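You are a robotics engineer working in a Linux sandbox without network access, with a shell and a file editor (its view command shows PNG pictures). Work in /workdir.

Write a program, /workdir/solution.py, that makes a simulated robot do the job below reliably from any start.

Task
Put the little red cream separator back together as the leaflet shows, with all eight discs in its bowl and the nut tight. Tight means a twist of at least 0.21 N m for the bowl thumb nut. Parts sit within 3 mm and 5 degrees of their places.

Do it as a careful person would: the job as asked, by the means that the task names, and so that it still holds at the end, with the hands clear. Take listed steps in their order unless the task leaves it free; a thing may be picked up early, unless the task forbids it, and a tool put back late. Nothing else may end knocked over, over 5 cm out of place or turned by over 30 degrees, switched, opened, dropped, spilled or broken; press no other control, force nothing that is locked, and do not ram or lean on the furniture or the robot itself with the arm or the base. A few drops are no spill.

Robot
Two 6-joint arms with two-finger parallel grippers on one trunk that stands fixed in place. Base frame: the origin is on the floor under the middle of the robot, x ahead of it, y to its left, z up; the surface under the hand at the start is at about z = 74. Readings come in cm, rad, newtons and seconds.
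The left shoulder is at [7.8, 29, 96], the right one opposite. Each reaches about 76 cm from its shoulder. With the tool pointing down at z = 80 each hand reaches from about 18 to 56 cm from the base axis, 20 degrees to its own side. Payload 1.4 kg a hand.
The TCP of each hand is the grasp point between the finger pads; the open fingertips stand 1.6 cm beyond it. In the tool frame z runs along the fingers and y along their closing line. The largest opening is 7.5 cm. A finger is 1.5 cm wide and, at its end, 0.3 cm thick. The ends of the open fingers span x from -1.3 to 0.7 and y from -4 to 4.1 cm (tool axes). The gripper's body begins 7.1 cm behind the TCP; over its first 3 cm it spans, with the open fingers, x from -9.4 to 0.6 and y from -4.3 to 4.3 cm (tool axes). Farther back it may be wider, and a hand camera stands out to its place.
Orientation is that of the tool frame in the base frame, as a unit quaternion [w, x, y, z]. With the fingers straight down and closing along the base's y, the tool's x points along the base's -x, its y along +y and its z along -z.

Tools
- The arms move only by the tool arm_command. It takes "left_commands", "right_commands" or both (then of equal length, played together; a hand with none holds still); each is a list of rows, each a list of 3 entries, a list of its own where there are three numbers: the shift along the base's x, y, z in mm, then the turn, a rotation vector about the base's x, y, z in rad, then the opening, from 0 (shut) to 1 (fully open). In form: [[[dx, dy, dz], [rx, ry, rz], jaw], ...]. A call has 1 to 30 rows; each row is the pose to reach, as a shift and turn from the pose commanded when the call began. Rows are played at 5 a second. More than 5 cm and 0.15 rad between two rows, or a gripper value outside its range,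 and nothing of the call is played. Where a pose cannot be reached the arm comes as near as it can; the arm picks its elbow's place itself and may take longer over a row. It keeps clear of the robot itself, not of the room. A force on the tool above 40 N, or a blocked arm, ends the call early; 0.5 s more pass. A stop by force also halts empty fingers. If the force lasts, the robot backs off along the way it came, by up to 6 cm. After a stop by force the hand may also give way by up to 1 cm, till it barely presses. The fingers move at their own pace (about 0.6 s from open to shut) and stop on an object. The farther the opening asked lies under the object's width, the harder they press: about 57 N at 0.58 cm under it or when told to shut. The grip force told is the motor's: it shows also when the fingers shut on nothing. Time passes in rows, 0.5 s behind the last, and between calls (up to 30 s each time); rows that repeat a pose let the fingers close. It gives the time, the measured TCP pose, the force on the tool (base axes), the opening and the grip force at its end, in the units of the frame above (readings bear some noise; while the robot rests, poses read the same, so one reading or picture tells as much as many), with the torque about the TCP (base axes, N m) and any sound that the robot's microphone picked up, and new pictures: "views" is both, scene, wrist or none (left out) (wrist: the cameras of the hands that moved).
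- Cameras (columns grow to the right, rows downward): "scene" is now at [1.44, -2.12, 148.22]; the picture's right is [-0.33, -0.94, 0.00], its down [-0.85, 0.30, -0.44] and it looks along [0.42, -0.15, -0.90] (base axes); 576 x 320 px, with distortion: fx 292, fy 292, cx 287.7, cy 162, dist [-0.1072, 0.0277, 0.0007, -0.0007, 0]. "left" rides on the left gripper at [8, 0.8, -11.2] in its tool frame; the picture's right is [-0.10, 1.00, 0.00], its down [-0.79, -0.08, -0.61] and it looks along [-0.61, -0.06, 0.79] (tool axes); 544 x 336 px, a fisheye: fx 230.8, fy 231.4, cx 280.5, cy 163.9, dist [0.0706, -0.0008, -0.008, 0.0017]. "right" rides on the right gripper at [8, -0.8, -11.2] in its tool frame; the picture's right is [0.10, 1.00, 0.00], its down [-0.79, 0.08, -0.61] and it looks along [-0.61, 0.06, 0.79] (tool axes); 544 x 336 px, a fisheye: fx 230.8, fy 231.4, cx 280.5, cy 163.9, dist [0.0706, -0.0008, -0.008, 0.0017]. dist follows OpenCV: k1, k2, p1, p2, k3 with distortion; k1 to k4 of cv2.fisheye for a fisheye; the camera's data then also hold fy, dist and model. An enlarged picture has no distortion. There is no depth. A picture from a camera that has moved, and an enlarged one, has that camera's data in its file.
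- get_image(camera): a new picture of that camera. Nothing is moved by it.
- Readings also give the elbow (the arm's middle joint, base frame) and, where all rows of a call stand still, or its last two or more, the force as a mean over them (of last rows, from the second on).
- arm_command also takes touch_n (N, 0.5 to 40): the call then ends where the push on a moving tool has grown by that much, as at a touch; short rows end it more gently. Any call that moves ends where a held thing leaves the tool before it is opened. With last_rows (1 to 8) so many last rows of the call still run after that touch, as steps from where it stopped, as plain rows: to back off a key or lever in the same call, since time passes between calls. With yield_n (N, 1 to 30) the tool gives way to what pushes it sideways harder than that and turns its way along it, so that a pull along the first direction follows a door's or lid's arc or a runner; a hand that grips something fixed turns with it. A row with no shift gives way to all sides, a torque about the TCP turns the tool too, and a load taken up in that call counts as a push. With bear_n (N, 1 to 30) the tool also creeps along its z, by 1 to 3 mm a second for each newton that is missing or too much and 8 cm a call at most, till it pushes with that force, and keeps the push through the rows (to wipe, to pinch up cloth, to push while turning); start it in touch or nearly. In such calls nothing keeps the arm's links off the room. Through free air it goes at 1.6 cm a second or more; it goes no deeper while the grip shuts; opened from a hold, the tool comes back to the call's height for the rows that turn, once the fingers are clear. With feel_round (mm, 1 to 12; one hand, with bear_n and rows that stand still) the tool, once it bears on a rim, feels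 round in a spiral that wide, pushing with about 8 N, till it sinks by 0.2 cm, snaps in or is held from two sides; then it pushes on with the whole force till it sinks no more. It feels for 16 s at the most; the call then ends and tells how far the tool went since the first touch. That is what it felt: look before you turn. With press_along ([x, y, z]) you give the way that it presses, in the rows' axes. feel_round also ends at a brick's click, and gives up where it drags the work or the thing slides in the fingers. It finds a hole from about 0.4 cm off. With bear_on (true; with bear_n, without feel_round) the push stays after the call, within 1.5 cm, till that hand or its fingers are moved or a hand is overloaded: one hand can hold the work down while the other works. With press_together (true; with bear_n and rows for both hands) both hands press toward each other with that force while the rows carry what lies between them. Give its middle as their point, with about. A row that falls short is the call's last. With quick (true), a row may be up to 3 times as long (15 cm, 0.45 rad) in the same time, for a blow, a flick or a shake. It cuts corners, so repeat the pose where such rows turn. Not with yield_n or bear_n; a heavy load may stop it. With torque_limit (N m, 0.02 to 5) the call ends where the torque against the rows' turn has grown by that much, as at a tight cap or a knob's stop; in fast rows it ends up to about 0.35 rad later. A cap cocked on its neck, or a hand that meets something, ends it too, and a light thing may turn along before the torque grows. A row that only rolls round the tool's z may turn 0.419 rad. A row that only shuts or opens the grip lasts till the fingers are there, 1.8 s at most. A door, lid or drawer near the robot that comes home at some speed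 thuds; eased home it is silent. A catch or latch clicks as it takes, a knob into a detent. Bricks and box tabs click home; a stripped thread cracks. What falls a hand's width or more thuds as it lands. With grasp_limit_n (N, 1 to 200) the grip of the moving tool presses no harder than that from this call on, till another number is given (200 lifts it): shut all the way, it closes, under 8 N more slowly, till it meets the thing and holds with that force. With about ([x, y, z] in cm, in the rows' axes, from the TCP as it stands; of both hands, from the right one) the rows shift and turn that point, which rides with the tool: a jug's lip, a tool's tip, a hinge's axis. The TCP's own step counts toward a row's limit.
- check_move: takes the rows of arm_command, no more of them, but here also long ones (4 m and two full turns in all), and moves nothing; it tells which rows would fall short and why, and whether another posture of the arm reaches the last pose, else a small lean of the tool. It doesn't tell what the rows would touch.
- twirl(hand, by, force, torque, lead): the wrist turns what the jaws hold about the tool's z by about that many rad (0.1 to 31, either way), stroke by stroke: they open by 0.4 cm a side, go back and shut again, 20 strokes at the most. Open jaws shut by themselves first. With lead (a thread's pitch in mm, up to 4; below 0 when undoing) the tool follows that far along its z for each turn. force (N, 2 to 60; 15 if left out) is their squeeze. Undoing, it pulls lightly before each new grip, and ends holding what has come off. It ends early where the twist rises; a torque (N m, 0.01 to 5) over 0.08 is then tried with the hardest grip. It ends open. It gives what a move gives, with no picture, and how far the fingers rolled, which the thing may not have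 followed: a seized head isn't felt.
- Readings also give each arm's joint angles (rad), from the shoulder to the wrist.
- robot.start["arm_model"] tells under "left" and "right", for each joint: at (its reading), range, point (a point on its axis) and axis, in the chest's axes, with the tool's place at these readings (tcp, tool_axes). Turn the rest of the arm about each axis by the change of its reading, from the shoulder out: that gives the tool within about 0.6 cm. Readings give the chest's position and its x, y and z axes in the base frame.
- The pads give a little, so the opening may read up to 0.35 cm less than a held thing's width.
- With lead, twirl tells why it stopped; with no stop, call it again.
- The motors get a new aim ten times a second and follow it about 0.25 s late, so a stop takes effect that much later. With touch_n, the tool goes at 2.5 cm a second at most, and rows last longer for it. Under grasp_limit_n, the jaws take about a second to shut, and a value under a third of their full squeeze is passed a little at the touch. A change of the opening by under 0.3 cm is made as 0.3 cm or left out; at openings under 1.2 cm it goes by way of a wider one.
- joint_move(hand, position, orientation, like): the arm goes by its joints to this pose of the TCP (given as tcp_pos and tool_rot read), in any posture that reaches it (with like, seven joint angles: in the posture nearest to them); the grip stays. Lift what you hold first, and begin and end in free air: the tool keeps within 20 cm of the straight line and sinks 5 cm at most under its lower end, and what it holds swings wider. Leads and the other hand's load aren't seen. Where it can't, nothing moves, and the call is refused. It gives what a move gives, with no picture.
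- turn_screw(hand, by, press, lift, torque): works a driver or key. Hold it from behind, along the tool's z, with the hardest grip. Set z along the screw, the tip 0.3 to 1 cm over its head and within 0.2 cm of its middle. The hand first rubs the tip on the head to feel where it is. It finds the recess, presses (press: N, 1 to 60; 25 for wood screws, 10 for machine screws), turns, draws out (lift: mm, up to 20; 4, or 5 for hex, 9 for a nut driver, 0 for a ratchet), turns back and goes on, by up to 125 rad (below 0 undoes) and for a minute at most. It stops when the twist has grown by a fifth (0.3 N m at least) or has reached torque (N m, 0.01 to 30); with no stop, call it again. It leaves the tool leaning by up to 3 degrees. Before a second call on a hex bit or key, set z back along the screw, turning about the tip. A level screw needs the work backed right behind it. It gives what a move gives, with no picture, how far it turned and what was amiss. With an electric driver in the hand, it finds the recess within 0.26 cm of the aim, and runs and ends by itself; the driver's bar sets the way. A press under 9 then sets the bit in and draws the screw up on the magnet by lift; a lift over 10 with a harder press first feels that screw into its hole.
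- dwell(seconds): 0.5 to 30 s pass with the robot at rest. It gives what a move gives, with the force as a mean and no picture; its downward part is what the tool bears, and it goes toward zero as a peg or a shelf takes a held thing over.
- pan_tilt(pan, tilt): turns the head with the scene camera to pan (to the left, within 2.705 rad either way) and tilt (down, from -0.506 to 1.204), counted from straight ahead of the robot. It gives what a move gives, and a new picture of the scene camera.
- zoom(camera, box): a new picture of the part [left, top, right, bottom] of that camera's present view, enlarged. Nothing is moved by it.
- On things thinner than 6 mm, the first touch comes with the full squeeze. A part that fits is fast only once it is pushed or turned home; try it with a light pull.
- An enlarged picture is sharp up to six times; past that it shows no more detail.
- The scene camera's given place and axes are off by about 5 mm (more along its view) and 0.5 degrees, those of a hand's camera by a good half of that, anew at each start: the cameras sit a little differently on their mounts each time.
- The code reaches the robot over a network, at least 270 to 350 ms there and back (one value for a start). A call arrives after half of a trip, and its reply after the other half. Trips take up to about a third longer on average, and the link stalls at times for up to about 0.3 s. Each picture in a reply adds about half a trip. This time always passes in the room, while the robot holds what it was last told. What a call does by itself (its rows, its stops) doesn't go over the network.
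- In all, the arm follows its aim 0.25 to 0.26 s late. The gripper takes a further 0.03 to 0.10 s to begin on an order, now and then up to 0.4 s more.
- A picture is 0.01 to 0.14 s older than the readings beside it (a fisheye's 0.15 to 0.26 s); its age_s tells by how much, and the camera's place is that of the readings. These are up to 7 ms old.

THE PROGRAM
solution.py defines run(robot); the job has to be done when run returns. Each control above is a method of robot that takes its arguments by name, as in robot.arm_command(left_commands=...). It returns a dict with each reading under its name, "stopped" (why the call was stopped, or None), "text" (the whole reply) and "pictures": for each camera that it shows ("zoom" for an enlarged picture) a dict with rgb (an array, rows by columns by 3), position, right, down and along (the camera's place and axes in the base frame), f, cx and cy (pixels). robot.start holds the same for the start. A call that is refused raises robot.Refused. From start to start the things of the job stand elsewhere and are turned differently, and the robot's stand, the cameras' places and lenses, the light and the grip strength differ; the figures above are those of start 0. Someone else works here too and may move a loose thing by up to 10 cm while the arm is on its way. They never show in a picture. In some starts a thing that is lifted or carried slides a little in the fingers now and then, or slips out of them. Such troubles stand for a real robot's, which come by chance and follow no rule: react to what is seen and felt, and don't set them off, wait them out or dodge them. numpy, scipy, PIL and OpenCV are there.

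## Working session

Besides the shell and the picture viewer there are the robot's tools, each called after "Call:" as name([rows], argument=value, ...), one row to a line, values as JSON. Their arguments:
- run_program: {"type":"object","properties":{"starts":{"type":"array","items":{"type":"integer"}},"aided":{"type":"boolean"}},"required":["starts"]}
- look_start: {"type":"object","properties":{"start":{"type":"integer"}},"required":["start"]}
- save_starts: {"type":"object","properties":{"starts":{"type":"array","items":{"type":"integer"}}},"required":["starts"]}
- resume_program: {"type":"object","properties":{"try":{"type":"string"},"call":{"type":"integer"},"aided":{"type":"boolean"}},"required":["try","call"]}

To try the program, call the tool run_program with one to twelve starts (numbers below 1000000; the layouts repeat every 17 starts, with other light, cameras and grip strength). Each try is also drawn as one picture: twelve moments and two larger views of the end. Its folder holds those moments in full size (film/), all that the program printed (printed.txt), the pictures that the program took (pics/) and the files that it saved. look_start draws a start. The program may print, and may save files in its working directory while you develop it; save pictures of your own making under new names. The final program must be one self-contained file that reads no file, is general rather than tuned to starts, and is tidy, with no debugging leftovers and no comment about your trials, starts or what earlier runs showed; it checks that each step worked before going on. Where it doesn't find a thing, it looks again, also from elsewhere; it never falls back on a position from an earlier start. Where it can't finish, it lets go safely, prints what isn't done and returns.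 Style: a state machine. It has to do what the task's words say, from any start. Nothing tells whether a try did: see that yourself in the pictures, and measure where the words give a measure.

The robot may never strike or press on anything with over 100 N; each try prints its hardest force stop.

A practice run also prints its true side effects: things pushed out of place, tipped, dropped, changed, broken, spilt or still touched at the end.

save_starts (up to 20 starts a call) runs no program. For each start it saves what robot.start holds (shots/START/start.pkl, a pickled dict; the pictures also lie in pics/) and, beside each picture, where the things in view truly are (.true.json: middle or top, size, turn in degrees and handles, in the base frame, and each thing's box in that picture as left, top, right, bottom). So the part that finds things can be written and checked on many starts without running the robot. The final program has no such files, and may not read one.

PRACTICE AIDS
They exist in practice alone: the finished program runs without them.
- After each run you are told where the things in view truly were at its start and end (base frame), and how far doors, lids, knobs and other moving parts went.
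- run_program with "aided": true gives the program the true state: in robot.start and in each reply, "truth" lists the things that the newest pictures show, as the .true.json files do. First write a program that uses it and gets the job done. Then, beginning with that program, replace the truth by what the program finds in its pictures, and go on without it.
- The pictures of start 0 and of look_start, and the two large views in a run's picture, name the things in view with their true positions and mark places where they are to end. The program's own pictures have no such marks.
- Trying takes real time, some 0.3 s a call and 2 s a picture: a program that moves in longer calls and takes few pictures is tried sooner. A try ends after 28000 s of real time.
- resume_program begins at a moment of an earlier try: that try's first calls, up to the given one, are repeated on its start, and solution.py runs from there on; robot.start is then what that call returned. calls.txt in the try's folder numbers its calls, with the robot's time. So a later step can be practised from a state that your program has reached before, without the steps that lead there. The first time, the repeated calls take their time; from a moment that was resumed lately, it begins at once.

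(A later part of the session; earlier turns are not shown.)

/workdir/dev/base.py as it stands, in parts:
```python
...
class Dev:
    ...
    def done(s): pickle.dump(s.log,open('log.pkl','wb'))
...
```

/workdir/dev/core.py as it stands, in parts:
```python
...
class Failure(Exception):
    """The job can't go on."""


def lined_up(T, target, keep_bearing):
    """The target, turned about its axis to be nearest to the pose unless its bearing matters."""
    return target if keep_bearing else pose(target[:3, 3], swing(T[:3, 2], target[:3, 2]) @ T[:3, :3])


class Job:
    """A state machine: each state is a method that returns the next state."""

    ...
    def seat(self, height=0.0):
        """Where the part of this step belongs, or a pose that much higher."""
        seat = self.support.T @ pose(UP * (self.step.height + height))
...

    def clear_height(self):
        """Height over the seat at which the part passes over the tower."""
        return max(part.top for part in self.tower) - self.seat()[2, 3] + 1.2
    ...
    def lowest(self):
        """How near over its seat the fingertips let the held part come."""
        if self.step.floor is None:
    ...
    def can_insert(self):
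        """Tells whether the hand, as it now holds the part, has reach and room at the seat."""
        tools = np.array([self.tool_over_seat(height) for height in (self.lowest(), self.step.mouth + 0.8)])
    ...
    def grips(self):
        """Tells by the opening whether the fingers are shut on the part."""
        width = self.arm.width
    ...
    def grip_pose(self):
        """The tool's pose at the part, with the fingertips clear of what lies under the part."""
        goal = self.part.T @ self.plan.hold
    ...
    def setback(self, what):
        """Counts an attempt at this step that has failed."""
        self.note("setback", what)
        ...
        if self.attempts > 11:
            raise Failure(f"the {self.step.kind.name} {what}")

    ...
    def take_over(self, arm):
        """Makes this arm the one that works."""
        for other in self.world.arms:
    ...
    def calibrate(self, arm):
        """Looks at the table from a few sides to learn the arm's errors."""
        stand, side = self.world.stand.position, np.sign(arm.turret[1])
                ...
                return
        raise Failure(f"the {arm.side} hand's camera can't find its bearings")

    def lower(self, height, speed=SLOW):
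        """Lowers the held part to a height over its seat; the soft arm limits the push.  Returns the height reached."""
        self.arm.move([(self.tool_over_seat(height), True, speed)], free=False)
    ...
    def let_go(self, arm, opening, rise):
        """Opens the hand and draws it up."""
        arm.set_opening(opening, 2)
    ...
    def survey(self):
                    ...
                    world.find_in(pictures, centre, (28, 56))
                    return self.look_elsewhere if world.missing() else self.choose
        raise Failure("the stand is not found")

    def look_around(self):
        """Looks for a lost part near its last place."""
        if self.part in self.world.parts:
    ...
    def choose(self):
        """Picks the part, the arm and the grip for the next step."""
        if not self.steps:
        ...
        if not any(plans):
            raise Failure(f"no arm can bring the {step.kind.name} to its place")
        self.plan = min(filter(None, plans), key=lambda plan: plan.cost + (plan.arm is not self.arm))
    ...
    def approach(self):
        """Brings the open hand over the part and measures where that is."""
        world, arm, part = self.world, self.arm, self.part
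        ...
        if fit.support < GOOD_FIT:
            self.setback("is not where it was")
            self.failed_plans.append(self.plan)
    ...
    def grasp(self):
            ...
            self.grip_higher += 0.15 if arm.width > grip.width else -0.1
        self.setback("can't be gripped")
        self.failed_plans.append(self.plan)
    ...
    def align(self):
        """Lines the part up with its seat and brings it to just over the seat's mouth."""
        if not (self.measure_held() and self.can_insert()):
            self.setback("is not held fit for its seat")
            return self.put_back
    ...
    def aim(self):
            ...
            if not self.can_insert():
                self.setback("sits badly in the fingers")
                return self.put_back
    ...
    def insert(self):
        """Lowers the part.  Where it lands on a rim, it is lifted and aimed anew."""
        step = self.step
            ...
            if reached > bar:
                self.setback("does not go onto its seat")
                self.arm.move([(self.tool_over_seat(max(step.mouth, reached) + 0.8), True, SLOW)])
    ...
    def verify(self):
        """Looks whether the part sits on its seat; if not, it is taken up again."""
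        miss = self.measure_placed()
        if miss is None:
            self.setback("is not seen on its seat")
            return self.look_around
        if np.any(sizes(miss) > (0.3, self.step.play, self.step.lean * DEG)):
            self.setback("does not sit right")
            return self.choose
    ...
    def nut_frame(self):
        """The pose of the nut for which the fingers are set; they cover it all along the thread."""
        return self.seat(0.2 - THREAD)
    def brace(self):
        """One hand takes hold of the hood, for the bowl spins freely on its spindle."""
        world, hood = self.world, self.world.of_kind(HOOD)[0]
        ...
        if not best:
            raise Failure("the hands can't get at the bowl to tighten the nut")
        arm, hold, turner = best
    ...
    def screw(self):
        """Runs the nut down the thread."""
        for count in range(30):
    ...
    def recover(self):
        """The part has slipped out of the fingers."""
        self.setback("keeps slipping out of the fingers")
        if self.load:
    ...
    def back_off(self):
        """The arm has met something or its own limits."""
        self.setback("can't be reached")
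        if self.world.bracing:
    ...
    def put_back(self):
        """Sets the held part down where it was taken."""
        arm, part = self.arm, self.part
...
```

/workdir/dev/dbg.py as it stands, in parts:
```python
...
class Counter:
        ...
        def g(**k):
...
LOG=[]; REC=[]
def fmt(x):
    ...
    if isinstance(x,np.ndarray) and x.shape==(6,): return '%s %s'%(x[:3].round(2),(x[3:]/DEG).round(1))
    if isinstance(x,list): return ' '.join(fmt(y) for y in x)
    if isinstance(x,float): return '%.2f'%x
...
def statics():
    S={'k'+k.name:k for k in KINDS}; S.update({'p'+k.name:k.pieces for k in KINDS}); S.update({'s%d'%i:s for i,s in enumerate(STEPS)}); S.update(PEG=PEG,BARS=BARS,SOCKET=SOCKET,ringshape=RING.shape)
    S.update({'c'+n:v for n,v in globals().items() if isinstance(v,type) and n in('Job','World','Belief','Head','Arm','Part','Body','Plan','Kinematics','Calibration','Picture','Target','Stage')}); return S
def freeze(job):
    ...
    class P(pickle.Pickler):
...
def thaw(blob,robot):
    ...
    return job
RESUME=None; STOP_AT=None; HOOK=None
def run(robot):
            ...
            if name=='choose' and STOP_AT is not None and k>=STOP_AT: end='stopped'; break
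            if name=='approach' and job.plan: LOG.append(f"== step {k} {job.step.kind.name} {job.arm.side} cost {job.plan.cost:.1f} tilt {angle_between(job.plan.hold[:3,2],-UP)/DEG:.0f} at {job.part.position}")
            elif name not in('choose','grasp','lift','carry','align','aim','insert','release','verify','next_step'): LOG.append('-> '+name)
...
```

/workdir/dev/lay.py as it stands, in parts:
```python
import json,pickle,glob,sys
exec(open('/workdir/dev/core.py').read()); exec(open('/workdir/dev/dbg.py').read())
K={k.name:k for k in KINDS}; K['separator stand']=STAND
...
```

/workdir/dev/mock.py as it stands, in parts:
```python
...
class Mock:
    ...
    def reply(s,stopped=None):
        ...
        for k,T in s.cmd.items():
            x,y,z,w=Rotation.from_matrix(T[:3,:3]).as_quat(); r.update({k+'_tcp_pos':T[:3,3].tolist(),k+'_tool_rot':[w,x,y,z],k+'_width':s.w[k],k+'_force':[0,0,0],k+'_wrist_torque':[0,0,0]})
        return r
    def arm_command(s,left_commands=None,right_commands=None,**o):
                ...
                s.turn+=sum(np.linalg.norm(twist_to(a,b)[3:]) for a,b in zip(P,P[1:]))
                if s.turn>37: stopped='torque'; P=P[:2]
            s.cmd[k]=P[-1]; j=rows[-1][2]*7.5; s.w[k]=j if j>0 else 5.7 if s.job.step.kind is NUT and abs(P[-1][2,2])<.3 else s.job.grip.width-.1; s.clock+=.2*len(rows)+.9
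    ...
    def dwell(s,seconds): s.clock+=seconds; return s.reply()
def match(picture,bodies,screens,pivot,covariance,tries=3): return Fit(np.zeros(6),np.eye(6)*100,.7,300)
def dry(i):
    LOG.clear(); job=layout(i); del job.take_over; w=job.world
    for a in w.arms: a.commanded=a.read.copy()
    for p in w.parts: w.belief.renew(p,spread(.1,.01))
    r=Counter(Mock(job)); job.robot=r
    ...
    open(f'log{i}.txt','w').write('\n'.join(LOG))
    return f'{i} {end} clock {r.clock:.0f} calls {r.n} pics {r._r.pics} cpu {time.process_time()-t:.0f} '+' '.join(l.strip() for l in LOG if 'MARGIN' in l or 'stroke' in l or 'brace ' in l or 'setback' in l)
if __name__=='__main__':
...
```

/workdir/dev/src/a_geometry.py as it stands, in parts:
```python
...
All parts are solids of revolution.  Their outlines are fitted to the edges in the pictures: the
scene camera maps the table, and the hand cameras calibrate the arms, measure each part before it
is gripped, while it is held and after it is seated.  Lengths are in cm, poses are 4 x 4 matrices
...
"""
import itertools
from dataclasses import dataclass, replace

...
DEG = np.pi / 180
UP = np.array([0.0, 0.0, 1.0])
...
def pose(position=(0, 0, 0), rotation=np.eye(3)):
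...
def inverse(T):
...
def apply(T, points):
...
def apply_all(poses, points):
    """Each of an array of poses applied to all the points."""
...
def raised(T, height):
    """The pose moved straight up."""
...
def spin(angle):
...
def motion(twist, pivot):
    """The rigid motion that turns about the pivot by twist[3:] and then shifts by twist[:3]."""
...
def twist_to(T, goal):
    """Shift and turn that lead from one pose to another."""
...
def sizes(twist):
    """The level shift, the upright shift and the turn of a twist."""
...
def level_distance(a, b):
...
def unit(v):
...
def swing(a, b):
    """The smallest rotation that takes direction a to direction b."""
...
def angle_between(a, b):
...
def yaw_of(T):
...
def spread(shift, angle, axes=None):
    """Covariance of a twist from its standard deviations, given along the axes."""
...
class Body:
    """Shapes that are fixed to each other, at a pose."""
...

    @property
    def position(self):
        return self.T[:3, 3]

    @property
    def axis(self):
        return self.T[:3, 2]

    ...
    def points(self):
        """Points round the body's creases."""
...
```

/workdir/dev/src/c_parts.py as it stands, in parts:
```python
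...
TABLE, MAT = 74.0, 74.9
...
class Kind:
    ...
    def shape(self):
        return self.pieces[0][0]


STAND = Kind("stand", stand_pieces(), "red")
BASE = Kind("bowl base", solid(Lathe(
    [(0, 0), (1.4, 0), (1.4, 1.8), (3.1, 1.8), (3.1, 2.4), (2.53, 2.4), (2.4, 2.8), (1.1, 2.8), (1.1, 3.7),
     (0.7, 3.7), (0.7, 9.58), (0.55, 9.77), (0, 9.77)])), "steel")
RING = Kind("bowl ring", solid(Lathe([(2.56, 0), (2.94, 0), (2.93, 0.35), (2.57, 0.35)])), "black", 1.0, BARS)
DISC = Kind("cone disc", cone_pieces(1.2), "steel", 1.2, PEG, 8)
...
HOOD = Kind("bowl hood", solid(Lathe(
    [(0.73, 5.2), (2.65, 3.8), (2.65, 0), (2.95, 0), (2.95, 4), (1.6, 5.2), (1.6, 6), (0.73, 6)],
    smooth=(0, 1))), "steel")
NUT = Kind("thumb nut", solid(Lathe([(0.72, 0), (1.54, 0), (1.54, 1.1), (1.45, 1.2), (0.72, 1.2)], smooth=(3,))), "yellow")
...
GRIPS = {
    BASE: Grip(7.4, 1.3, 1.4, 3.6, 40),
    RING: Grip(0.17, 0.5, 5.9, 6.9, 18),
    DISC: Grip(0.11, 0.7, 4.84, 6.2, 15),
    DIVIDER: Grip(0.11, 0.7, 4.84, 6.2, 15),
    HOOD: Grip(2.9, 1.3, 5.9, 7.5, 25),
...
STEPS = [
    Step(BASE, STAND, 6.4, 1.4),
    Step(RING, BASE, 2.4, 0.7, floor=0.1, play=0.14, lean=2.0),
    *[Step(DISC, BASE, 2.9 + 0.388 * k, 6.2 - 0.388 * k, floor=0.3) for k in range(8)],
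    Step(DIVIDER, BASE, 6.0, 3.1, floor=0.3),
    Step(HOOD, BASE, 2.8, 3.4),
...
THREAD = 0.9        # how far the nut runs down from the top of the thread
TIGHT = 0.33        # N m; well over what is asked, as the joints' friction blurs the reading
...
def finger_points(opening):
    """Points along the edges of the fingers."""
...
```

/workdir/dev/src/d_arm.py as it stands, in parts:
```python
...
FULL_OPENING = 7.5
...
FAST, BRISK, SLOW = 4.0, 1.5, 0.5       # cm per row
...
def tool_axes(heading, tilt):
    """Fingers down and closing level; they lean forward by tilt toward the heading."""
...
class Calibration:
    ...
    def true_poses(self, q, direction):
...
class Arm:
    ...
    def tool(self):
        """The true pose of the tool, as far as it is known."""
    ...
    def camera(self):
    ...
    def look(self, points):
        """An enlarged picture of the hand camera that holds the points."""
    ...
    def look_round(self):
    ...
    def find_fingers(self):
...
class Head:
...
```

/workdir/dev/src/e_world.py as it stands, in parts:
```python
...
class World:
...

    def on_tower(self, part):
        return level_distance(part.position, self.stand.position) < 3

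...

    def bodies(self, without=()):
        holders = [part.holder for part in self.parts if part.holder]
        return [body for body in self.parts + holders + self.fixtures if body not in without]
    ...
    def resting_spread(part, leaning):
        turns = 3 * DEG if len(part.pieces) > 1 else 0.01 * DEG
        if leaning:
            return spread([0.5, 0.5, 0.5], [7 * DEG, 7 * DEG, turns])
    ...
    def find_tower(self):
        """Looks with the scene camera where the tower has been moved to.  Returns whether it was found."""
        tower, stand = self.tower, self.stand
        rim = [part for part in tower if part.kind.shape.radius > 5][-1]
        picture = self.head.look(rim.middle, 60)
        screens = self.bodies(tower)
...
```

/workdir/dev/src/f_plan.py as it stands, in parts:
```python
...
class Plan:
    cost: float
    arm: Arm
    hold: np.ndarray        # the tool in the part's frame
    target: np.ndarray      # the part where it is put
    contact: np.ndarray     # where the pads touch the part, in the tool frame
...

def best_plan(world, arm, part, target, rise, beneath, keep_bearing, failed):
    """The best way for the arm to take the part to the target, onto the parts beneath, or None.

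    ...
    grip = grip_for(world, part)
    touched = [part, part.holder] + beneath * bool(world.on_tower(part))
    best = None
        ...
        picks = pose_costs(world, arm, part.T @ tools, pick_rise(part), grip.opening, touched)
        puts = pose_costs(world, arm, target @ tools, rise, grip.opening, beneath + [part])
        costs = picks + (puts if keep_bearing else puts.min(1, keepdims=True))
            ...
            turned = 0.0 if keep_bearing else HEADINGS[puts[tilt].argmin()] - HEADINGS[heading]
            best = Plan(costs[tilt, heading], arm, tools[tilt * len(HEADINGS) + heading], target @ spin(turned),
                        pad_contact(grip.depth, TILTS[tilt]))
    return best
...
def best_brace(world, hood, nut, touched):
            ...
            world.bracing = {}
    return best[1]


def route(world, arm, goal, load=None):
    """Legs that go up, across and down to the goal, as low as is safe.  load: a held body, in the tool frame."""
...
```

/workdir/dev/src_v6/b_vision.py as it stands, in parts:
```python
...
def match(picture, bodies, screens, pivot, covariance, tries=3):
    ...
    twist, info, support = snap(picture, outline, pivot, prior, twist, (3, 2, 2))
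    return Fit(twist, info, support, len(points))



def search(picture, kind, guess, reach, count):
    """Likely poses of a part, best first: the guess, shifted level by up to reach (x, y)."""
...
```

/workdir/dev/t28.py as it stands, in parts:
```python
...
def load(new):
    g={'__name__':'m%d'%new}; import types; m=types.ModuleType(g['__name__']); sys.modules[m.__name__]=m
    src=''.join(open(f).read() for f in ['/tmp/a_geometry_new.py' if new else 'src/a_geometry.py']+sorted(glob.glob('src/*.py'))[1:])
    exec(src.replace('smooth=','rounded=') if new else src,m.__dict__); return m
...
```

```bash
cd /workdir; cat > dev/src/g_job.py <<'EOF'

# ---------------------------------------------------------------- the job

MOST_SETBACKS = 12      # for each step
TURN = 2 * np.pi


class Failure(Exception):
    """The job can't go on."""


def lined_up(T, target, keep_bearing=False):
    """The target, turned about its axis to be nearest to the pose unless its bearing matters."""
    return target if keep_bearing else pose(target[:3, 3], swing(T[:3, 2], target[:3, 2]) @ T[:3, :3])


class Job:
    """A state machine: each state is a method that returns the next state."""

    def __init__(self, robot):
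        self.robot = robot
        self.world = World(robot)
        self.steps = list(STEPS)
        self.arm = self.part = self.plan = None
        self.load = None            # the held part, in the tool frame
        self.setbacks, self.failed_plans, self.grip_higher = 0, [], 0.0
        self.stroke = None          # tool poses round the nut
        self.turned = None          # how far the nut has been turned since it was put on
        self.nut_resists = False

    def note(self, *what): pass

    @property
    def step(self):
        return self.steps[0]

    @property
    def grip(self):
        return self.plan.grip

    @property
    def support(self):
        return self.world.of_kind(self.step.on)[0]

    @property
    def held(self):
        pieces = self.load.pieces
        if self.part.kind is RING and self.arm.width < 5.4:     # it is squashed between the fingers
            across, squash = self.plan.hold[:3, 1], 1 - (self.arm.width + 0.15) / (2 * RING.shape.radius)
            pieces = [(RING.shape, pose(rotation=np.eye(3) - squash * np.outer(across, across)))]
        return Body(pieces, self.arm.tool @ self.load.T)

    def candidates(self):
        return [part for part in self.world.of_kind(self.step.kind) if not part.seated]

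    def seat(self, height=0.0):
        """Where the part of this step belongs, or a pose that much higher."""
        seat = self.support.T @ pose(UP * (self.step.height + height))
        if self.step.bearing is not None:
            seat = seat @ spin(yaw_of(self.world.stand.T) + self.step.bearing - yaw_of(seat))
        return seat

    def seat_for(self, T, height=0.0):
        """The same, turned as the part at this pose best goes there."""
        return lined_up(T, self.seat(height), self.step.bearing is not None)

    def tool_over_seat(self, height):
        return self.seat_for(self.held.T, height) @ inverse(self.load.T)

    def off_seat(self):
        """The twist by which the part lies off its seat."""
        return twist_to(self.seat_for(self.part.T), self.part.T)

    def sits(self):
        return np.all(sizes(self.off_seat()) < (0.3, self.step.play, self.step.lean * DEG))

    def clear_height(self):
        """Height over the seat at which the part passes over the tower."""
        return max(part.top for part in self.world.tower) - self.seat()[2, 3] + 1.2

    def lowest(self):
        """How near over its seat the fingertips let the held part come."""
        if self.step.floor is None:
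            return 0.0
        under = self.held.position[2] - apply(self.arm.tool, finger_points(self.arm.width))[:, 2].min()
        return self.step.floor + max(under, 0)

    def can_insert(self):
        """Tells whether the hand, as it now holds the part, has reach and room at the seat."""
        world, arm = self.world, self.arm
        tools = np.array([self.tool_over_seat(height) for height in (self.lowest(), self.step.mouth + 0.8)])
        gaps = np.minimum(hand_clearance(world, arm, tools, arm.width, world.tower),
                          clearance(world, apply_all(tools, finger_points(arm.width))) + 0.3)
        self.note("room", gaps.round(2), arm.joints_for(tools)[1].round(2))
        return gaps.min() > -0.2 and arm.joints_for(tools)[1].min() > -0.03

    def grips(self):
        """Tells by the opening whether the fingers are shut on the part."""
        width = self.arm.width
        return 2.35 < width < 5.95 if self.part.kind is RING else -0.45 < width - self.grip.width < 0.25

    def grip_pose(self):
        """The tool's pose at the part, with the fingertips clear of what lies under the part."""
        goal = self.part.T @ self.plan.hold
        tips = apply(goal, finger_points(self.grip.width))[:, 2].min()
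        if self.world.on_tower(self.part):
            floor = self.seat(0.12)[2, 3]
        else:
            floor = min(MAT, self.part.points()[:, 2].min()) - 0.1
        return raised(goal, max(floor - tips, 0) + self.grip_higher)

    def setback(self, what):
        """Counts an attempt at this step that has failed."""
        self.note("setback", what)
        self.setbacks += 1
        if self.setbacks >= MOST_SETBACKS:
            raise Failure(f"the {self.step.kind.name} {what}")

    # ------------------------------------------------------------ moves

    def travel(self, arm, goal, **options):
        if arm.move(route(self.world, arm, goal, self.load if arm is self.arm else None), **options):
            raise Blocked

    def rise(self, height):
        self.arm.move([(raised(self.arm.tool, height), True, BRISK)])

    def park(self, arm):
        if np.linalg.norm((arm.tool - arm.parked())[:3, 3]) > 3:
            self.travel(arm, arm.parked())

    def take_over(self, arm):
        """Makes this arm the one that works."""
        for other in self.world.arms:
            if other is not arm:
                self.arm = other
                self.park(other)
        self.arm = arm
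        if not arm.calibrated:
            self.calibrate(arm)

    def overlook(self, aside, back, turned, tilt):
        """Brings the hand high over the table, short of a point beside the stand, and turns it inward (degrees)."""
        arm, side = self.arm, np.sign(self.arm.turret[1])
        height = max(body.top for body in self.world.bodies()) + 10
        way = (self.world.stand.position + [0, side * aside, 0] - arm.turret) * [1, 1, 0]
        place = arm.turret * [1, 1, 0] + unit(way) * min(np.linalg.norm(way) - back, 44) + UP * min(height, 102)
        heading = np.arctan2(way[1], way[0]) - side * turned * DEG
        arm.move(route(self.world, arm, pose(place, tool_axes(heading, tilt * DEG))), FULL_OPENING)

    def calibrate(self, arm):
        """Looks at the table from a few sides to learn the arm's errors."""
        fingers_found, views = False, 0
        for view in ((22, 8, 25, 15), (5, 9, -20, 25), (15, 14, 0, 20), (10, 5, 10, 30), (30, 10, 0, 20)):
            self.overlook(*view)
            fingers_found = fingers_found or arm.find_fingers()
            views += fingers_found and self.world.locate_camera(arm.look_round())
            self.note("calibrate", arm.side, fingers_found, views)
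            if views == 2:
                arm.calibrated = True
                return
        raise Failure(f"the {arm.side} hand's camera can't find its bearings")

    def lower(self, height, speed):
        """Lowers the held part to a height over its seat; the soft arm limits the push.  Returns the height reached."""
        self.arm.move([(self.tool_over_seat(height), True, speed)], free=False)
        self.note("descend", height, twist_to(self.tool_over_seat(0), self.arm.tool))
        return (self.held.position - self.seat()[:3, 3])[2]

    @staticmethod
    def let_go(arm, opening, rise):
        """Opens the hand and draws it up."""
        arm.set_opening(opening, 2)
        arm.move([(raised(arm.tool, 1.5), True, SLOW), (raised(arm.tool, rise), True, BRISK)])

    # ------------------------------------------------------------ measurements

    def measure_tower(self, body):
        """Measures the tower in a picture that holds the body, too.  Returns the picture and whether it was seen."""
        rim = self.world.rim
        crown = rim.points()
        picture = self.arm.look(np.vstack([body.points(), crown[crown[:, 2] > rim.top - 0.5]]))
        marks = dict.fromkeys([rim, self.support, self.world.tower[-1]])
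        fits = [self.world.observe(picture, mark, [body]) for mark in marks]
        self.note("tower", fits)
        return picture, any(fit.support > GOOD_FIT for fit in fits)

    def measure_held(self):
        """Measures the tower and the held part.  Returns for each whether it was seen."""
        world, arm = self.world, self.arm
        if not self.grips():
            raise Slipped
        picture, tower_seen = self.measure_tower(self.held)
        pivot = apply(arm.tool, self.plan.contact)
        for scale in (1, 3):
            prior = spread(np.array([0.2, 0.04, 0.2]) * scale, np.array([1, 3, 1]) * scale * DEG, arm.tool[:3, :3])
            fit = match(picture, [self.held], world.screens(picture, [self.held]), pivot, prior, tries=3)
            if fit.support > GOOD_FIT:
                self.load.T = inverse(arm.tool) @ motion(fit.twist, pivot) @ self.held.T
                break
        self.note("measure", picture, fit)
        return tower_seen, fit.support > GOOD_FIT

    def measure_placed(self, depth=0.0):
        """Measures the part that was let go, so deep under its seat or higher.  Returns whether it was seen."""
        world, part = self.world, self.part
        part.T = expected = lined_up(part.T, self.seat(-depth))
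        if part in world.parts:
            world.take_out(part)
        picture, _ = self.measure_tower(part)
        world.parts.append(part)

        def fit_at(height, scale):
            part.T = raised(expected, height)
            noise = spread(np.array([0.12, 0.12, 0.2]) * scale, [2 * DEG * scale, 2 * DEG * scale, part.kind.turns])
            world.belief.renew(part, noise, self.support.rates(part.position))
            return world.fit(picture, part, tries=3)

        lowest = -1.0 if part.kind is NUT else -self.step.play      # lower down it would be the part beneath
        for scale, heights in ((1, [0.0]), (1, [0.3]), (3, np.arange(0, self.step.mouth + 0.7, 1.2))):
            fits = [(fit.support, height) for height in heights for fit in [fit_at(height, scale)[2]]
                    if fit.support > GOOD_FIT and height + fit.twist[2] > lowest]
            if fits:
                world.take_in(picture, *fit_at(max(fits)[1], scale))
                break
        else:
            part.T = expected
        self.note("verify", picture, fits, self.off_seat())
        return bool(fits)

    # ------------------------------------------------------------ states: finding the parts

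    def survey(self):
        world = self.world
        for arm in world.arms:
            arm.move([(arm.parked(), False, FAST)])
        for pan in (-0.15, 0.5, -0.8):
            for guess in search(world.head.aim(pan, 1.0), STAND, pose((45, 0, MAT)), (30, 55), 2):
                centre = guess[:3, 3]
                pictures = [world.head.look(centre + [1, 0, 1], 60)]
                world.admit(world.sightings(pictures[0], STAND, centre, (6, 6), False))
                if world.parts:
                    world.stand.seated = True
                    pictures += [world.head.look(centre + [1, aside, 1], 60) for aside in (27, -32)]
                    return self.choose if world.find_in(pictures, centre, (28, 56)) else self.look_elsewhere
        raise Failure("the stand is not found")

    def look_around(self):
        """Looks for a lost part near its last place."""
        if self.part in self.world.parts:
            self.world.take_out(self.part)
        self.turned = None
        self.park(self.arm)
        centre = self.part.position * [1, 1, 0] + UP * MAT
        picture = self.world.head.look(centre, 50)
        found = self.world.find_in([picture], centre, (14, 14))
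        self.note("around", picture, found)
        return self.choose if found else self.look_elsewhere

    def look_elsewhere(self):
        """Searches the whole table with the scene camera."""
        world = self.world
        for arm in world.arms:
            self.park(arm)
        for offset in ((-14, 34), (14, 34), (-14, -42), (12, -42), (-14, 0), (14, 0), (0, 58), (0, -64)):
            centre = world.stand.position + (*offset, 1)
            picture = world.head.look(centre, 60)
            self.note("elsewhere", picture, [kind.name for kind in world.missing()])
            if world.find_in([picture], centre, (20, 30)):
                return self.choose
        return self.look_closely

    def look_closely(self):
        """Looks with the hand cameras into the places that are hidden from the scene camera."""
        world = self.world
        for arm in world.arms:
            self.take_over(arm)
            for view in ((18, 0, 40, 25), (38, 8, 0, 25)):
                self.overlook(*view)
                picture = arm.look_round()
                self.note("closely", picture, [kind.name for kind in world.missing()])
                if world.find_in([picture], arm.tool[:3, 3] * [1, 1, 0] + [8, 0, MAT], (24, 28)):
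                    return self.choose
        if not self.candidates():
            raise Failure(f"the {self.step.kind.name} is not found")
        return self.choose

    def look_for_tower(self):
        """The tower is not under the hand; someone may have moved it."""
        self.setback("can't be lined up, for the separator is not seen")
        self.park(self.arm)
        found = self.world.find_tower()
        self.note("tower found", found, self.world.stand.position)
        return self.carry if found else self.put_back

    # ------------------------------------------------------------ states: taking a part to its seat

    def choose(self):
        """Picks the part, the arm and the grip for the next step."""
        if not self.steps:
            return self.finish
        if not self.candidates():
            return self.look_elsewhere
        world, step = self.world, self.step
        self.part = min(self.candidates(), key=lambda part: level_distance(part.position, world.stand.position))
        grip = grip_for(world, self.part)
        lowest = 0.0 if step.floor is None else step.floor + grip.depth - grip.height
        plans = [best_plan(world, arm, self.part, self.seat(lowest), self.clear_height() - lowest + 0.5,
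                           step.bearing is not None, self.failed_plans) for arm in world.arms]
        if not any(plans):
            raise Failure(f"no arm can bring the {step.kind.name} to its place")
        self.plan = min(filter(None, plans), key=lambda plan: plan.cost + (plan.arm is not self.arm))
        ready = self.plan.arm.calibrated
        self.take_over(self.plan.arm)
        return self.approach if ready else self.choose

    def approach(self):
        """Brings the open hand over the part and measures where that is."""
        world, arm, part = self.world, self.arm, self.part
        self.travel(arm, raised(part.T @ self.plan.hold, pick_rise(part)), opening=self.grip.opening)
        picture = arm.look(part.points())
        fit = world.observe(picture, part, tries=3)
        if fit.support < GOOD_FIT:
            world.belief.loosen(part, world.resting_spread(part, True))
            fit = world.observe(picture, part, tries=5)
        self.note("approach", picture, fit)
        if fit.support < GOOD_FIT:
            self.setback("is not where it was")
            self.failed_plans.append(self.plan)
            return self.look_around
        return self.grasp

    def grasp(self):
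        world, arm, part, grip = self.world, self.arm, self.part, self.grip
        goal = self.grip_pose()
        high, low = [part.T @ raised(self.plan.hold, height)
                     for height in (pick_rise(part) - 0.5, part.kind.shape.height - grip.height + grip.depth + 0.4)]
        if arm.move([(high, True, BRISK), (low, True, BRISK)]):
            raise Blocked
        arm.settle(low, (0.2, 0.6))
        arm.move([(goal, True, 0.8)], free=False)
        self.note("descend", twist_to(goal, arm.tool))
        if arm.tool[2, 3] - goal[2, 3] < 0.7:
            arm.settle(goal, (0.12, 0.2), 2)
            self.note("at grip", twist_to(goal, arm.tool))
            arm.set_opening(0, 2, grasp_limit_n=grip.force)
            self.note("closed", arm.width)
            if self.grips():
                return self.lift
            self.grip_higher += 0.15 if arm.width > grip.width else -0.1
        self.setback("can't be gripped")
        self.failed_plans.append(self.plan)
        self.let_go(arm, grip.opening, pick_rise(part))
        world.belief.loosen(part, world.resting_spread(part, True))
        return self.choose

    def lift(self):
        world, arm, part = self.world, self.arm, self.part
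        world.take_out(part)
        contact = self.plan.contact
        slip = apply(inverse(arm.tool) @ part.T @ self.plan.hold, contact) - contact
        self.load = Body(part.pieces, pose(slip * [1, 0, 1]) @ inverse(self.plan.hold))
        nearly_seated = np.all(sizes(self.off_seat()) < (0.7, self.step.mouth + 0.3, 10 * DEG))
        arm.move([(raised(arm.tool, 0.8 if nearly_seated else pick_rise(part)), True, 1.0)])
        self.note("lifted", arm.width)
        if not self.grips():
            raise Slipped
        return self.aim if nearly_seated else self.carry

    def carry(self):
        self.travel(self.arm, self.seat_for(self.plan.target, self.clear_height()) @ inverse(self.load.T))
        return self.align

    def align(self):
        """Lines the part up with its seat and brings it to just over the seat's mouth."""
        seen = self.measure_held()
        if not all(seen):
            self.rise(2.0)
            seen = self.measure_held()
        if not seen[0]:
            return self.look_for_tower
        if not (seen[1] and self.can_insert()):
            self.setback("is not held fit for its seat")
            return self.put_back
        self.arm.move([(self.tool_over_seat(self.clear_height() - 0.3), True, SLOW),
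                       (self.tool_over_seat(self.step.mouth + 0.8), True, 1.0)])
        return self.aim

    def aim(self):
        height = self.step.mouth + 0.8
        for _ in range(3):
            self.measure_held()
            if not self.can_insert():
                self.setback("sits badly in the fingers")
                return self.put_back
            level, _, askew = sizes(twist_to(self.held.T, self.seat_for(self.held.T, height)))
            self.arm.settle(self.tool_over_seat(height), (0.07, 0.35))
            self.note("aim", level, askew / DEG, twist_to(self.held.T, self.seat_for(self.held.T, height)))
            if level < 0.4 and askew < 3 * DEG:
                break
        return self.insert

    def insert(self):
        """Lowers the part.  Where it lands on a rim, it is lifted and aimed anew."""
        step = self.step
        if step.floor is None:
            stages = [(-0.5, np.clip(step.mouth / 2, 0.35, 0.6))]
        else:
            stages = [(self.lowest(), self.lowest() + 0.9)]
        if step.mouth - 1.1 > stages[0][0] + 0.5:
            stages.insert(0, (step.mouth - 1.1, step.mouth - 0.5))
        for (height, bar), speed in zip(stages, (SLOW, 1.0)):
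            reached = self.lower(height, speed)
            if reached > bar:
                self.setback("does not go onto its seat")
                self.arm.move([(self.tool_over_seat(max(step.mouth, reached) + 0.8), True, SLOW)])
                return self.aim
        if step.kind is RING:
            self.arm.settle(self.tool_over_seat(height), (0.1, 0.2), 2)
            self.note("settled", twist_to(self.tool_over_seat(0), self.arm.tool))
        return self.release

    def release(self):
        self.part.T, self.load = self.held.T, None
        rise = self.clear_height() + 0.5 - self.off_seat()[2]
        self.let_go(self.arm, self.grip.opening, max(rise, pick_rise(self.part)))
        return self.verify

    def verify(self):
        """Looks whether the part sits on its seat; if not, it is taken up again."""
        seen = self.measure_placed()
        if not (seen and self.sits()):
            self.rise(2.5)
            seen = self.measure_placed()
        if not seen:
            self.setback("is not seen on its seat")
            return self.look_around
        if not self.sits():
            self.setback("does not sit right")
            return self.choose
        return self.brace if self.part.kind is NUT else self.next_step

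    def next_step(self):
        self.part.seated = True
        self.setbacks, self.failed_plans, self.grip_higher, self.turned = 0, [], 0.0, None
        self.steps.pop(0)
        return self.choose

    # ------------------------------------------------------------ states: tightening the nut

    def nut_frame(self):
        """The pose of the nut for which the fingers are set; they cover it all along the thread."""
        return self.seat(0.2 - THREAD)

    def brace(self):
        """One hand takes hold of the hood, for the bowl spins freely on its spindle."""
        world, hood = self.world, self.world.of_kind(HOOD)[0]
        self.turned = self.turned or 0.0
        best = best_brace(world, hood, self.nut_frame(), world.tower + [self.part])
        if not best:
            raise Failure("the hands can't get at the bowl to tighten the nut")
        arm, hold, turner = best
        self.note("brace", arm.side, angle_between(hold[:3, 2], -UP) / DEG)
        if not turner.calibrated:
            self.take_over(turner)
        self.take_over(arm)
        for height in (5.0, 2.0):
            self.travel(arm, raised(hood.T @ hold, height), opening=FULL_OPENING)
            picture = arm.look(np.vstack([hood.points(), self.part.points(), raised(hood.T, -3)[:3, 3]]))
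            fits = [world.observe(picture, part, tries=3) for part in (world.stand, hood)]
            self.note("hover", picture, fits)
            if max(fit.support for fit in fits) < GOOD_FIT:
                self.setback("can't be tightened, for the bowl is not seen")
                self.park(arm)
                world.find_tower()
                return self.brace
        arm.move([(hood.T @ hold, True, 0.8)])
        arm.settle(hood.T @ hold, (0.08, 0.3))
        self.note("at grip", twist_to(hood.T @ hold, arm.tool))
        arm.set_opening(0, 2, grasp_limit_n=30)
        self.note("closed", arm.width, twist_to(hood.T @ hold, arm.tool))
        if abs(arm.width - GRIPS[HOOD].width) > 0.45:
            self.setback("can't be tightened, for the bowl is not held")
            self.let_go(arm, FULL_OPENING, 5.0)
            return self.brace
        arm.move([(raised(hood.T @ hold, -1.0), True, SLOW)], free=False)
        self.note("descend", twist_to(hood.T @ hold, arm.tool))
        world.bracing, self.arm = {arm: arm.tool}, turner
        self.stroke = best_stroke(world, turner, self.nut_frame(), world.tower + [self.part])[1]
        if self.stroke is None:
            raise Blocked
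        self.note("stroke", turner.side, len(self.stroke), angle_between(self.stroke[0][:3, 2], -UP) / DEG)
        return self.reach_nut

    def leave_bowl(self):
        """Both hands let go, the one at the nut first."""
        self.let_go(self.arm, self.grip.opening, 4.0)
        self.arm.move(route(self.world, self.arm, self.arm.parked()))
        (self.arm,), self.world.bracing = self.world.bracing, {}
        self.arm.move([(self.arm.tool, True, SLOW)], free=False)
        self.let_go(self.arm, FULL_OPENING, 7.0)

    def reach_nut(self):
        """The other hand comes over the nut and looks how far it has run down."""
        self.travel(self.arm, raised(self.nut_frame() @ self.stroke[0], 3.5), opening=self.grip.opening)
        seen = self.measure_placed(-self.off_seat()[2])
        depth = -self.off_seat()[2]
        self.note("turns", self.turned / TURN, depth)
        if self.turned > 4 * TURN and depth < 0.15 or self.turned < TURN and not seen:
            self.setback("does not take the thread")
            self.leave_bowl()
            self.turned = None
            return self.choose
        if self.turned > 12 * TURN:
            self.setback("does not get tight")
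        return self.tighten if self.nut_resists or self.turned > 8.5 * TURN else self.screw

    def twist(self, angle, force, torque, speed):
        """Turns the nut stroke by stroke, clockwise for an angle over 0.  Returns whether it resisted with the torque."""
        arm, goal = self.arm, self.turned + angle
        tools = self.nut_frame() @ self.stroke[::int(np.sign(angle))]
        while (goal - self.turned) * np.sign(angle) > 15 * DEG:
            arm.move([(tools[0], True, 0.8)])
            arm.settle(tools[0], (0.12, 0.25), 2)
            arm.set_opening(0, 2, grasp_limit_n=force)
            self.note("closed", arm.width, arm.reply[arm.side + "_wrist_torque"])
            if not self.grips():
                raise Slipped
            stopped = arm.move([(raised(tool, -0.5), True, speed) for tool in tools], free=False, torque_limit=torque)
            reached = int(np.argmin([sizes(twist_to(arm.tool, tool))[2] for tool in tools]))
            self.note("twist", reached, arm.width, arm.reply[arm.side + "_wrist_torque"], twist_to(tools[reached], arm.tool))
            self.turned += np.sign(angle) * reached * (HEADINGS[1] - HEADINGS[0])
            arm.set_opening(self.grip.opening, 2)
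            arm.move([(tool, True, FAST) for tool in tools[reached::-1]])
            if stopped:
                if "torque" not in stopped:
                    raise Blocked
                return True
        return False

    def screw(self):
        """Runs the nut down the thread."""
        self.nut_resists = self.twist(2 * TURN, 25, 0.18, FAST)
        return self.reach_nut

    def tighten(self):
        """Turns slowly with the hardest grip.  The nut is tight when it resists twice at the same place."""
        self.nut_resists = self.twist(TURN / 2, 60, TIGHT, 1.0)
        place = self.turned
        if not (self.nut_resists and self.twist(TURN / 8, 60, TIGHT, 1.0) and self.turned - place < 35 * DEG):
            return self.reach_nut
        if self.turned < 4 * TURN and self.off_seat()[2] > -0.35:
            return self.unscrew
        self.leave_bowl()
        return self.next_step

    def unscrew(self):
        """The nut has jammed at the top of the thread: it is turned back to let it start anew."""
        self.setback("jams on the thread")
        self.twist(-self.turned - TURN / 2, 60, 2 * TIGHT, FAST)
        self.turned, self.nut_resists = 0.0, False
        return self.reach_nut

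    # ------------------------------------------------------------ states: troubles and the end

    def recover(self):
        """The part has slipped out of the fingers, unless it has only given way in them."""
        self.setback("keeps slipping out of the fingers")
        if self.world.bracing:
            self.nut_resists = self.turned > 4 * TURN
            self.let_go(self.arm, self.grip.opening, 3.5)
            return self.reach_nut
        if self.load:
            if self.grips():
                return self.carry
            if self.world.on_tower(self.held):
                return self.release
            self.part.T, self.load = self.held.T, None
        self.let_go(self.arm, self.grip.opening, 2.0)
        return self.look_around

    def back_off(self):
        """The arm has met something or its own limits."""
        self.setback("can't be reached")
        if not self.plan:
            return self.choose if self.world.parts else self.survey
        if self.world.bracing:
            self.leave_bowl()
        self.rise(3.0)
        if self.turned is not None:
            return self.brace
        if self.load:
            return self.put_back if self.setbacks % 4 == 0 else self.carry
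        self.failed_plans.append(self.plan)
        return self.choose

    def put_back(self):
        """Sets the held part down where it was taken."""
        arm, part = self.arm, self.part
        goal = part.T @ inverse(self.load.T)
        arm.move(route(self.world, arm, raised(goal, pick_rise(part)), self.load))
        arm.settle(raised(goal, pick_rise(part)), (0.1, 0.4))
        arm.move([(goal, True, SLOW)], free=False)
        self.load = None
        self.let_go(arm, self.grip.opening, pick_rise(part))
        self.world.put_down(part)
        self.failed_plans.append(self.plan)
        return self.choose

    def finish(self):
        for arm in self.world.arms:
            self.arm = arm
            self.park(arm)

    def give_up(self, reason):
        """Lets go of everything safely and tells what is left to do."""
        for needed, action in ((self.world.bracing, self.leave_bowl), (self.load, self.put_back),
                               (self.world.parts, self.finish)):
            if needed:
                with contextlib.suppress(Blocked, Slipped, self.robot.Refused):
                    action()
        print(f"Stopped: {reason}.  Not done:", ", ".join(step.kind.name for step in self.steps))


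def run(robot):
    job = Job(robot)
    state = job.survey
    while state:
        try:
            state = state()
        except Slipped:
            state = job.recover
        except (Blocked, robot.Refused):
            state = job.back_off if job.steps else None
        except Failure as failure:
            state = job.give_up(failure)
EOF
python3 - <<'EOF'
import re
def sub(f,a,b,n=1):
    s=open(f).read(); assert s.count(a)>=1,(f,a); open(f,'w').write(s.replace(a,b) if n==0 else s.replace(a,b,n))
S='/workdir/dev/src/'
sub(S+'a_geometry.py','import itertools\n','import contextlib\nimport itertools\n')
sub(S+'b_vision.py','support, len(points))\n\n\n\n','support, len(points))\n\n\n')
sub(S+'c_parts.py','''        return self.pieces[0][0]

''','''        return self.pieces[0][0]

    @property
    def turns(self):
        """How far a turn about its axis is open to a fit: only a tube or a label shows it."""
        return (3 if len(self.pieces) > 1 else 0.01) * DEG

''')
sub(S+'e_world.py','''        turns = 3 * DEG if len(part.pieces) > 1 else 0.01 * DEG
''','''        turns = part.kind.turns
''')
sub(S+'e_world.py','''    def on_tower(self, part):
''','''    @property
    def rim(self):
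        """The topmost of the tower's wide parts."""
        return [part for part in self.tower if part.kind.shape.radius > 5][-1]

    def on_tower(self, part):
''')
sub(S+'e_world.py','''    def bodies(self, without=()):
''','''    def put_down(self, part):
        """The part is back at about the place where it was taken."""
        for holder in self.holders_at(part.position):
            self.fixtures.remove(holder)
            part.holder = holder
        self.parts.append(part)
        self.belief.loosen(part, self.resting_spread(part, True))

    def bodies(self, without=()):
''')
sub(S+'e_world.py','''        tower, stand = self.tower, self.stand
        rim = [part for part in tower if part.kind.shape.radius > 5][-1]
''','''        tower, stand, rim = [part for part in self.parts if self.on_tower(part)], self.stand, self.rim
''')
sub(S+'f_plan.py','''    arm: Arm
    hold''','''    arm: Arm
    grip: Grip
    hold''')
sub(S+'f_plan.py','''def best_plan(world, arm, part, target, rise, beneath, keep_bearing, failed):
    """The best way for the arm to take the part to the target, onto the parts beneath, or None.''','''def best_plan(world, arm, part, target, rise, keep_bearing, failed):
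    """The best way for the arm to take the part to the target on the tower, or None.''')
sub(S+'f_plan.py','[part, part.holder] + beneath * bool(world.on_tower(part))','[part, part.holder] + world.tower * bool(world.on_tower(part))')
sub(S+'f_plan.py','grip.opening, beneath + [part])','grip.opening, world.tower + [part])')
sub(S+'f_plan.py','''Plan(costs[tilt, heading], arm, tools[tilt * len(HEADINGS) + heading], target @ spin(turned),
                        pad_contact''','''Plan(costs[tilt, heading], arm, grip, tools[tilt * len(HEADINGS) + heading],
                        target @ spin(turned), pad_contact''')
sub(S+'f_plan.py','''    return best[1]


def route''','''    return best[1]


def route''')
D='/workdir/dev/dbg.py'
sub(D,"    if isinstance(x,list): return","    if isinstance(x,(list,tuple)): return")
sub(D,"'Calibration','Picture','Target','Stage')","'Calibration','Picture','Grip')")
s=open(D).read(); i=s.index('RESUME=None')
s=s[:i]+'''_route=route
def route(world,arm,goal,load=None):
    legs=_route(world,arm,goal,load); tips=np.vstack([finger_points(arm.width)]+([load.points()] if load else [])); j=arm.trajectory(legs) if DEEP else None
    if DEEP:
        T=arm.calibration.true_poses(j,0.0); g=np.minimum(hand_clearance(world,arm,T,arm.width),clearance(world,apply_all(T,tips)))
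        if g.min()<min(g[0],g[-1],1.5)-.4: LOG.append('   ROUTE gap %.1f (ends %.1f %.1f)'%(g.min(),g[0],g[-1]))
    return legs
RESUME=None; STOP_AT=None; HOOK=None; DEEP=True
def last_look(job):
    if not job.robot.start.get('truth'): return
    for tilt in (.38,.5,.7):
        p=job.world.stand.position; r=job.robot.pan_tilt(pan=float(np.arctan2(p[1],p[0])),tilt=tilt); t=r.get('truth') or []
        if isinstance(t,dict): t=sum([v if isinstance(v,list) else [v] for v in t.values()],[])
        LOG.append('END '+'; '.join('%s %s t%s y%s'%(x['name'],x['centre'],x.get('tilt'),x.get('yaw')) for x in t if isinstance(x,dict) and 'centre' in x and 'disc' not in x['name']))
def run(robot):
    if RESUME:
        n,name,blob=RESUME; robot=Counter(robot,n); job=thaw(base64.b64decode(blob),robot); state=getattr(job,name)
    else:
        robot=Counter(robot); job=Job(robot); state=job.survey
    t0=time.time(); end='done'
    try:
        if HOOK: state=HOOK(job,state)
        while state:
            name=state.__name__; k=len(STEPS)-len(job.steps)
            if name in('choose','insert','tighten','release','verify','grasp','align','aim','brace','reach_nut','screw','recover','back_off','look_around'): open(f's{robot.n:04d}_{k}-{name}.bin','wb').write(freeze(job))
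            if name=='choose' and STOP_AT is not None and k>=STOP_AT: end='stopped'; break
            if name=='approach' and job.plan: LOG.append(f"== step {k} {job.step.kind.name} {job.arm.side} cost {job.plan.cost:.1f} tilt {angle_between(job.plan.hold[:3,2],-UP)/DEG:.0f} at {job.part.position}")
            elif name not in('choose','grasp','lift','carry','align','aim','insert','release','verify','next_step'): LOG.append('-> '+name)
            try: state=state()
            except Slipped: state=job.recover
            except (Blocked,robot.Refused) as e:
                state=job.back_off if job.steps else None
                LOG.append('   BLOCKED '+repr(e)[:200]+' '+traceback.format_exc().split(', in ')[-1].split()[0]+(' lead '+fmt(twist_to(job.arm.read,job.arm.commanded))+' | '.join(l for l in job.arm.reply['text'].split('\\n') if 'reach' in l)[:200] if job.arm else ''))
            except Failure as f: end='FAILURE '+str(f); LOG.append(end); state=job.give_up(f)
            open('log.txt','w').write('\\n'.join(LOG)+'\\n')
        last_look(job)
    except Exception: end='CRASH '+traceback.format_exc()[-700:]
    pickle.dump((({a:b for a,b in robot.start.items() if a!='pictures'}),REC),open('rec.pkl','wb'))
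    LOG.append(end); open('log.txt','w').write('\\n'.join(LOG)+'\\n')
    print(end,'| step',len(STEPS)-len(job.steps),'setbacks',sum('setback' in l for l in LOG),'real %.0f s'%(time.time()-t0))
'''
open(D,'w').write(s)
M='/workdir/dev/mock.py'
sub(M,"if s.turn>37: stopped='torque'; P=P[:2]","if s.turn>45: stopped='torque'; P=P[:2]")
sub(M,"def match(picture,bodies,screens,pivot,covariance,tries=3): return Fit(np.zeros(6),np.eye(6)*100,.7,300)","""def match(picture,bodies,screens,pivot,covariance,tries=3):
    t=np.zeros(6); b=bodies[0]
    if getattr(b,'kind',None) is NUT and JOB[0].turned: t[2]=JOB[0].seat(-min(JOB[0].turned/TURN*.11,.8))[2,3]-b.position[2]
    return Fit(t,np.eye(6)*100,.7,300)
JOB=[None]""")
sub(M,"del job.take_over; w=job.world","del job.take_over; w=job.world; JOB[0]=job")
sub(M,"'setback' in l)","'setback' in l or 'ROUTE' in l)")
EOF
dev/build.sh dev/dbg.py; cd dev; time OMP_NUM_THREADS=1 python3 mock.py 0 16
```

```text
0 ok clock 939 calls 398 pics 83 cpu 75 [199 413s] brace left 85.00 [207 429s] stroke right 19 10.00
16 ok clock 1043 calls 453 pics 83 cpu 80 MARGIN -0.02 MARGIN -0.02 [199 413s] brace left 88.00 [207 429s] stroke right 11 25.00 MARGIN -0.02 MARGIN -0.02
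real	1m23.258s
user	2m35.629s
sys	0m1.340s
```

```bash
cd /workdir; cat > dev/x10.py <<'EOF'
def where(job):
    t=job.robot.start['truth']
    if isinstance(t,dict): t=sum([v if isinstance(v,list) else [v] for v in t.values()],[])
    return tuple(round(x) for x in [x for x in t if 'stand' in x['name']][0]['centre'][:2])
def HOOK(job,state):
    limit={(41,-10):.5,(46,-10):.8,(41,-20):1.2,(45,-5):2.0}.get(where(job)); real=Job.tighten; done=[]
    def tighten(self):
        if done or not limit or self.turned<5*TURN: return real(self)
        done.append(1); arm=self.arm; tools=self.nut_frame()@self.stroke; other=next(iter(self.world.bracing))
        for stroke in range(3):
            arm.move([(tools[0],True,.8)]); arm.settle(tools[0],(.12,.25),2); arm.set_opening(0,2,grasp_limit_n=60); t0=arm.tool; hit=False
            for k in range(1,2*len(tools)-1):
                a,b=tools[k//2],tools[(k+1)//2]; T=motion(twist_to(a,b)/2,a[:3,3])@a
                arm.move([(raised(T,-.5),True,1.0)],free=False); M=arm.reply[arm.side+'_wrist_torque']
                self.note('probe',k*5,twist_to(T,arm.tool),M,arm.width,arm.reply[arm.side+'_grip_force'],arm.reply[arm.side+'_force'],arm.reply[other.side+'_wrist_torque'][2])
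                if M[2]>limit: hit=True; break
            self.turned+=k*5*DEG; arm.set_opening(self.grip.opening,2); arm.move([(t,True,FAST) for t in tools[k//2::-1]])
            if hit: break
        self.nut_resists=True
        return self.reach_nut
    Job.tighten=tighten
    return state
EOF
cd dev; time OMP_NUM_THREADS=1 timeout 570 python3 mock.py 1 2 3 4 6 8 9 10 13 14
```

```text
1 ok clock 1050 calls 467 pics 83 cpu 68 MARGIN -0.02 [197 408s] brace left 85.00 [205 424s] stroke right 10 30.00 MARGIN -0.02
2 ok clock 954 calls 400 pics 83 cpu 77 [199 420s] brace left 85.00 [206 435s] stroke right 19 15.00
3 ok clock 935 calls 399 pics 83 cpu 83 [200 409s] brace left 88.00 [209 430s] stroke right 19 10.00
4 ok clock 947 calls 399 pics 83 cpu 77 MARGIN -0.02 [198 412s] brace left 88.00 [206 428s] stroke right 19 10.00 MARGIN -0.02
6 ok clock 923 calls 396 pics 83 cpu 70 [196 393s] brace left 88.00 [205 414s] stroke right 19 10.00
8 ok clock 920 calls 394 pics 83 cpu 69 [196 398s] brace left 85.00 [203 412s] stroke right 19 5.00
9 ok clock 922 calls 397 pics 83 cpu 69 [198 396s] brace left 88.00 [207 417s] stroke right 19 10.00
10 ok clock 926 calls 396 pics 83 cpu 68 [198 402s] brace left 85.00 [205 417s] stroke right 19 10.00
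13 ok clock 982 calls 414 pics 83 cpu 69 [199 410s] brace left 88.00 [207 426s] stroke right 16 15.00
14 ok clock 992 calls 425 pics 83 cpu 67 MARGIN -0.02 [201 419s] brace left 88.00 [208 433s] stroke right 14 15.00 MARGIN -0.02
real	7m13.130s
user	11m57.282s
sys	0m2.367s
```

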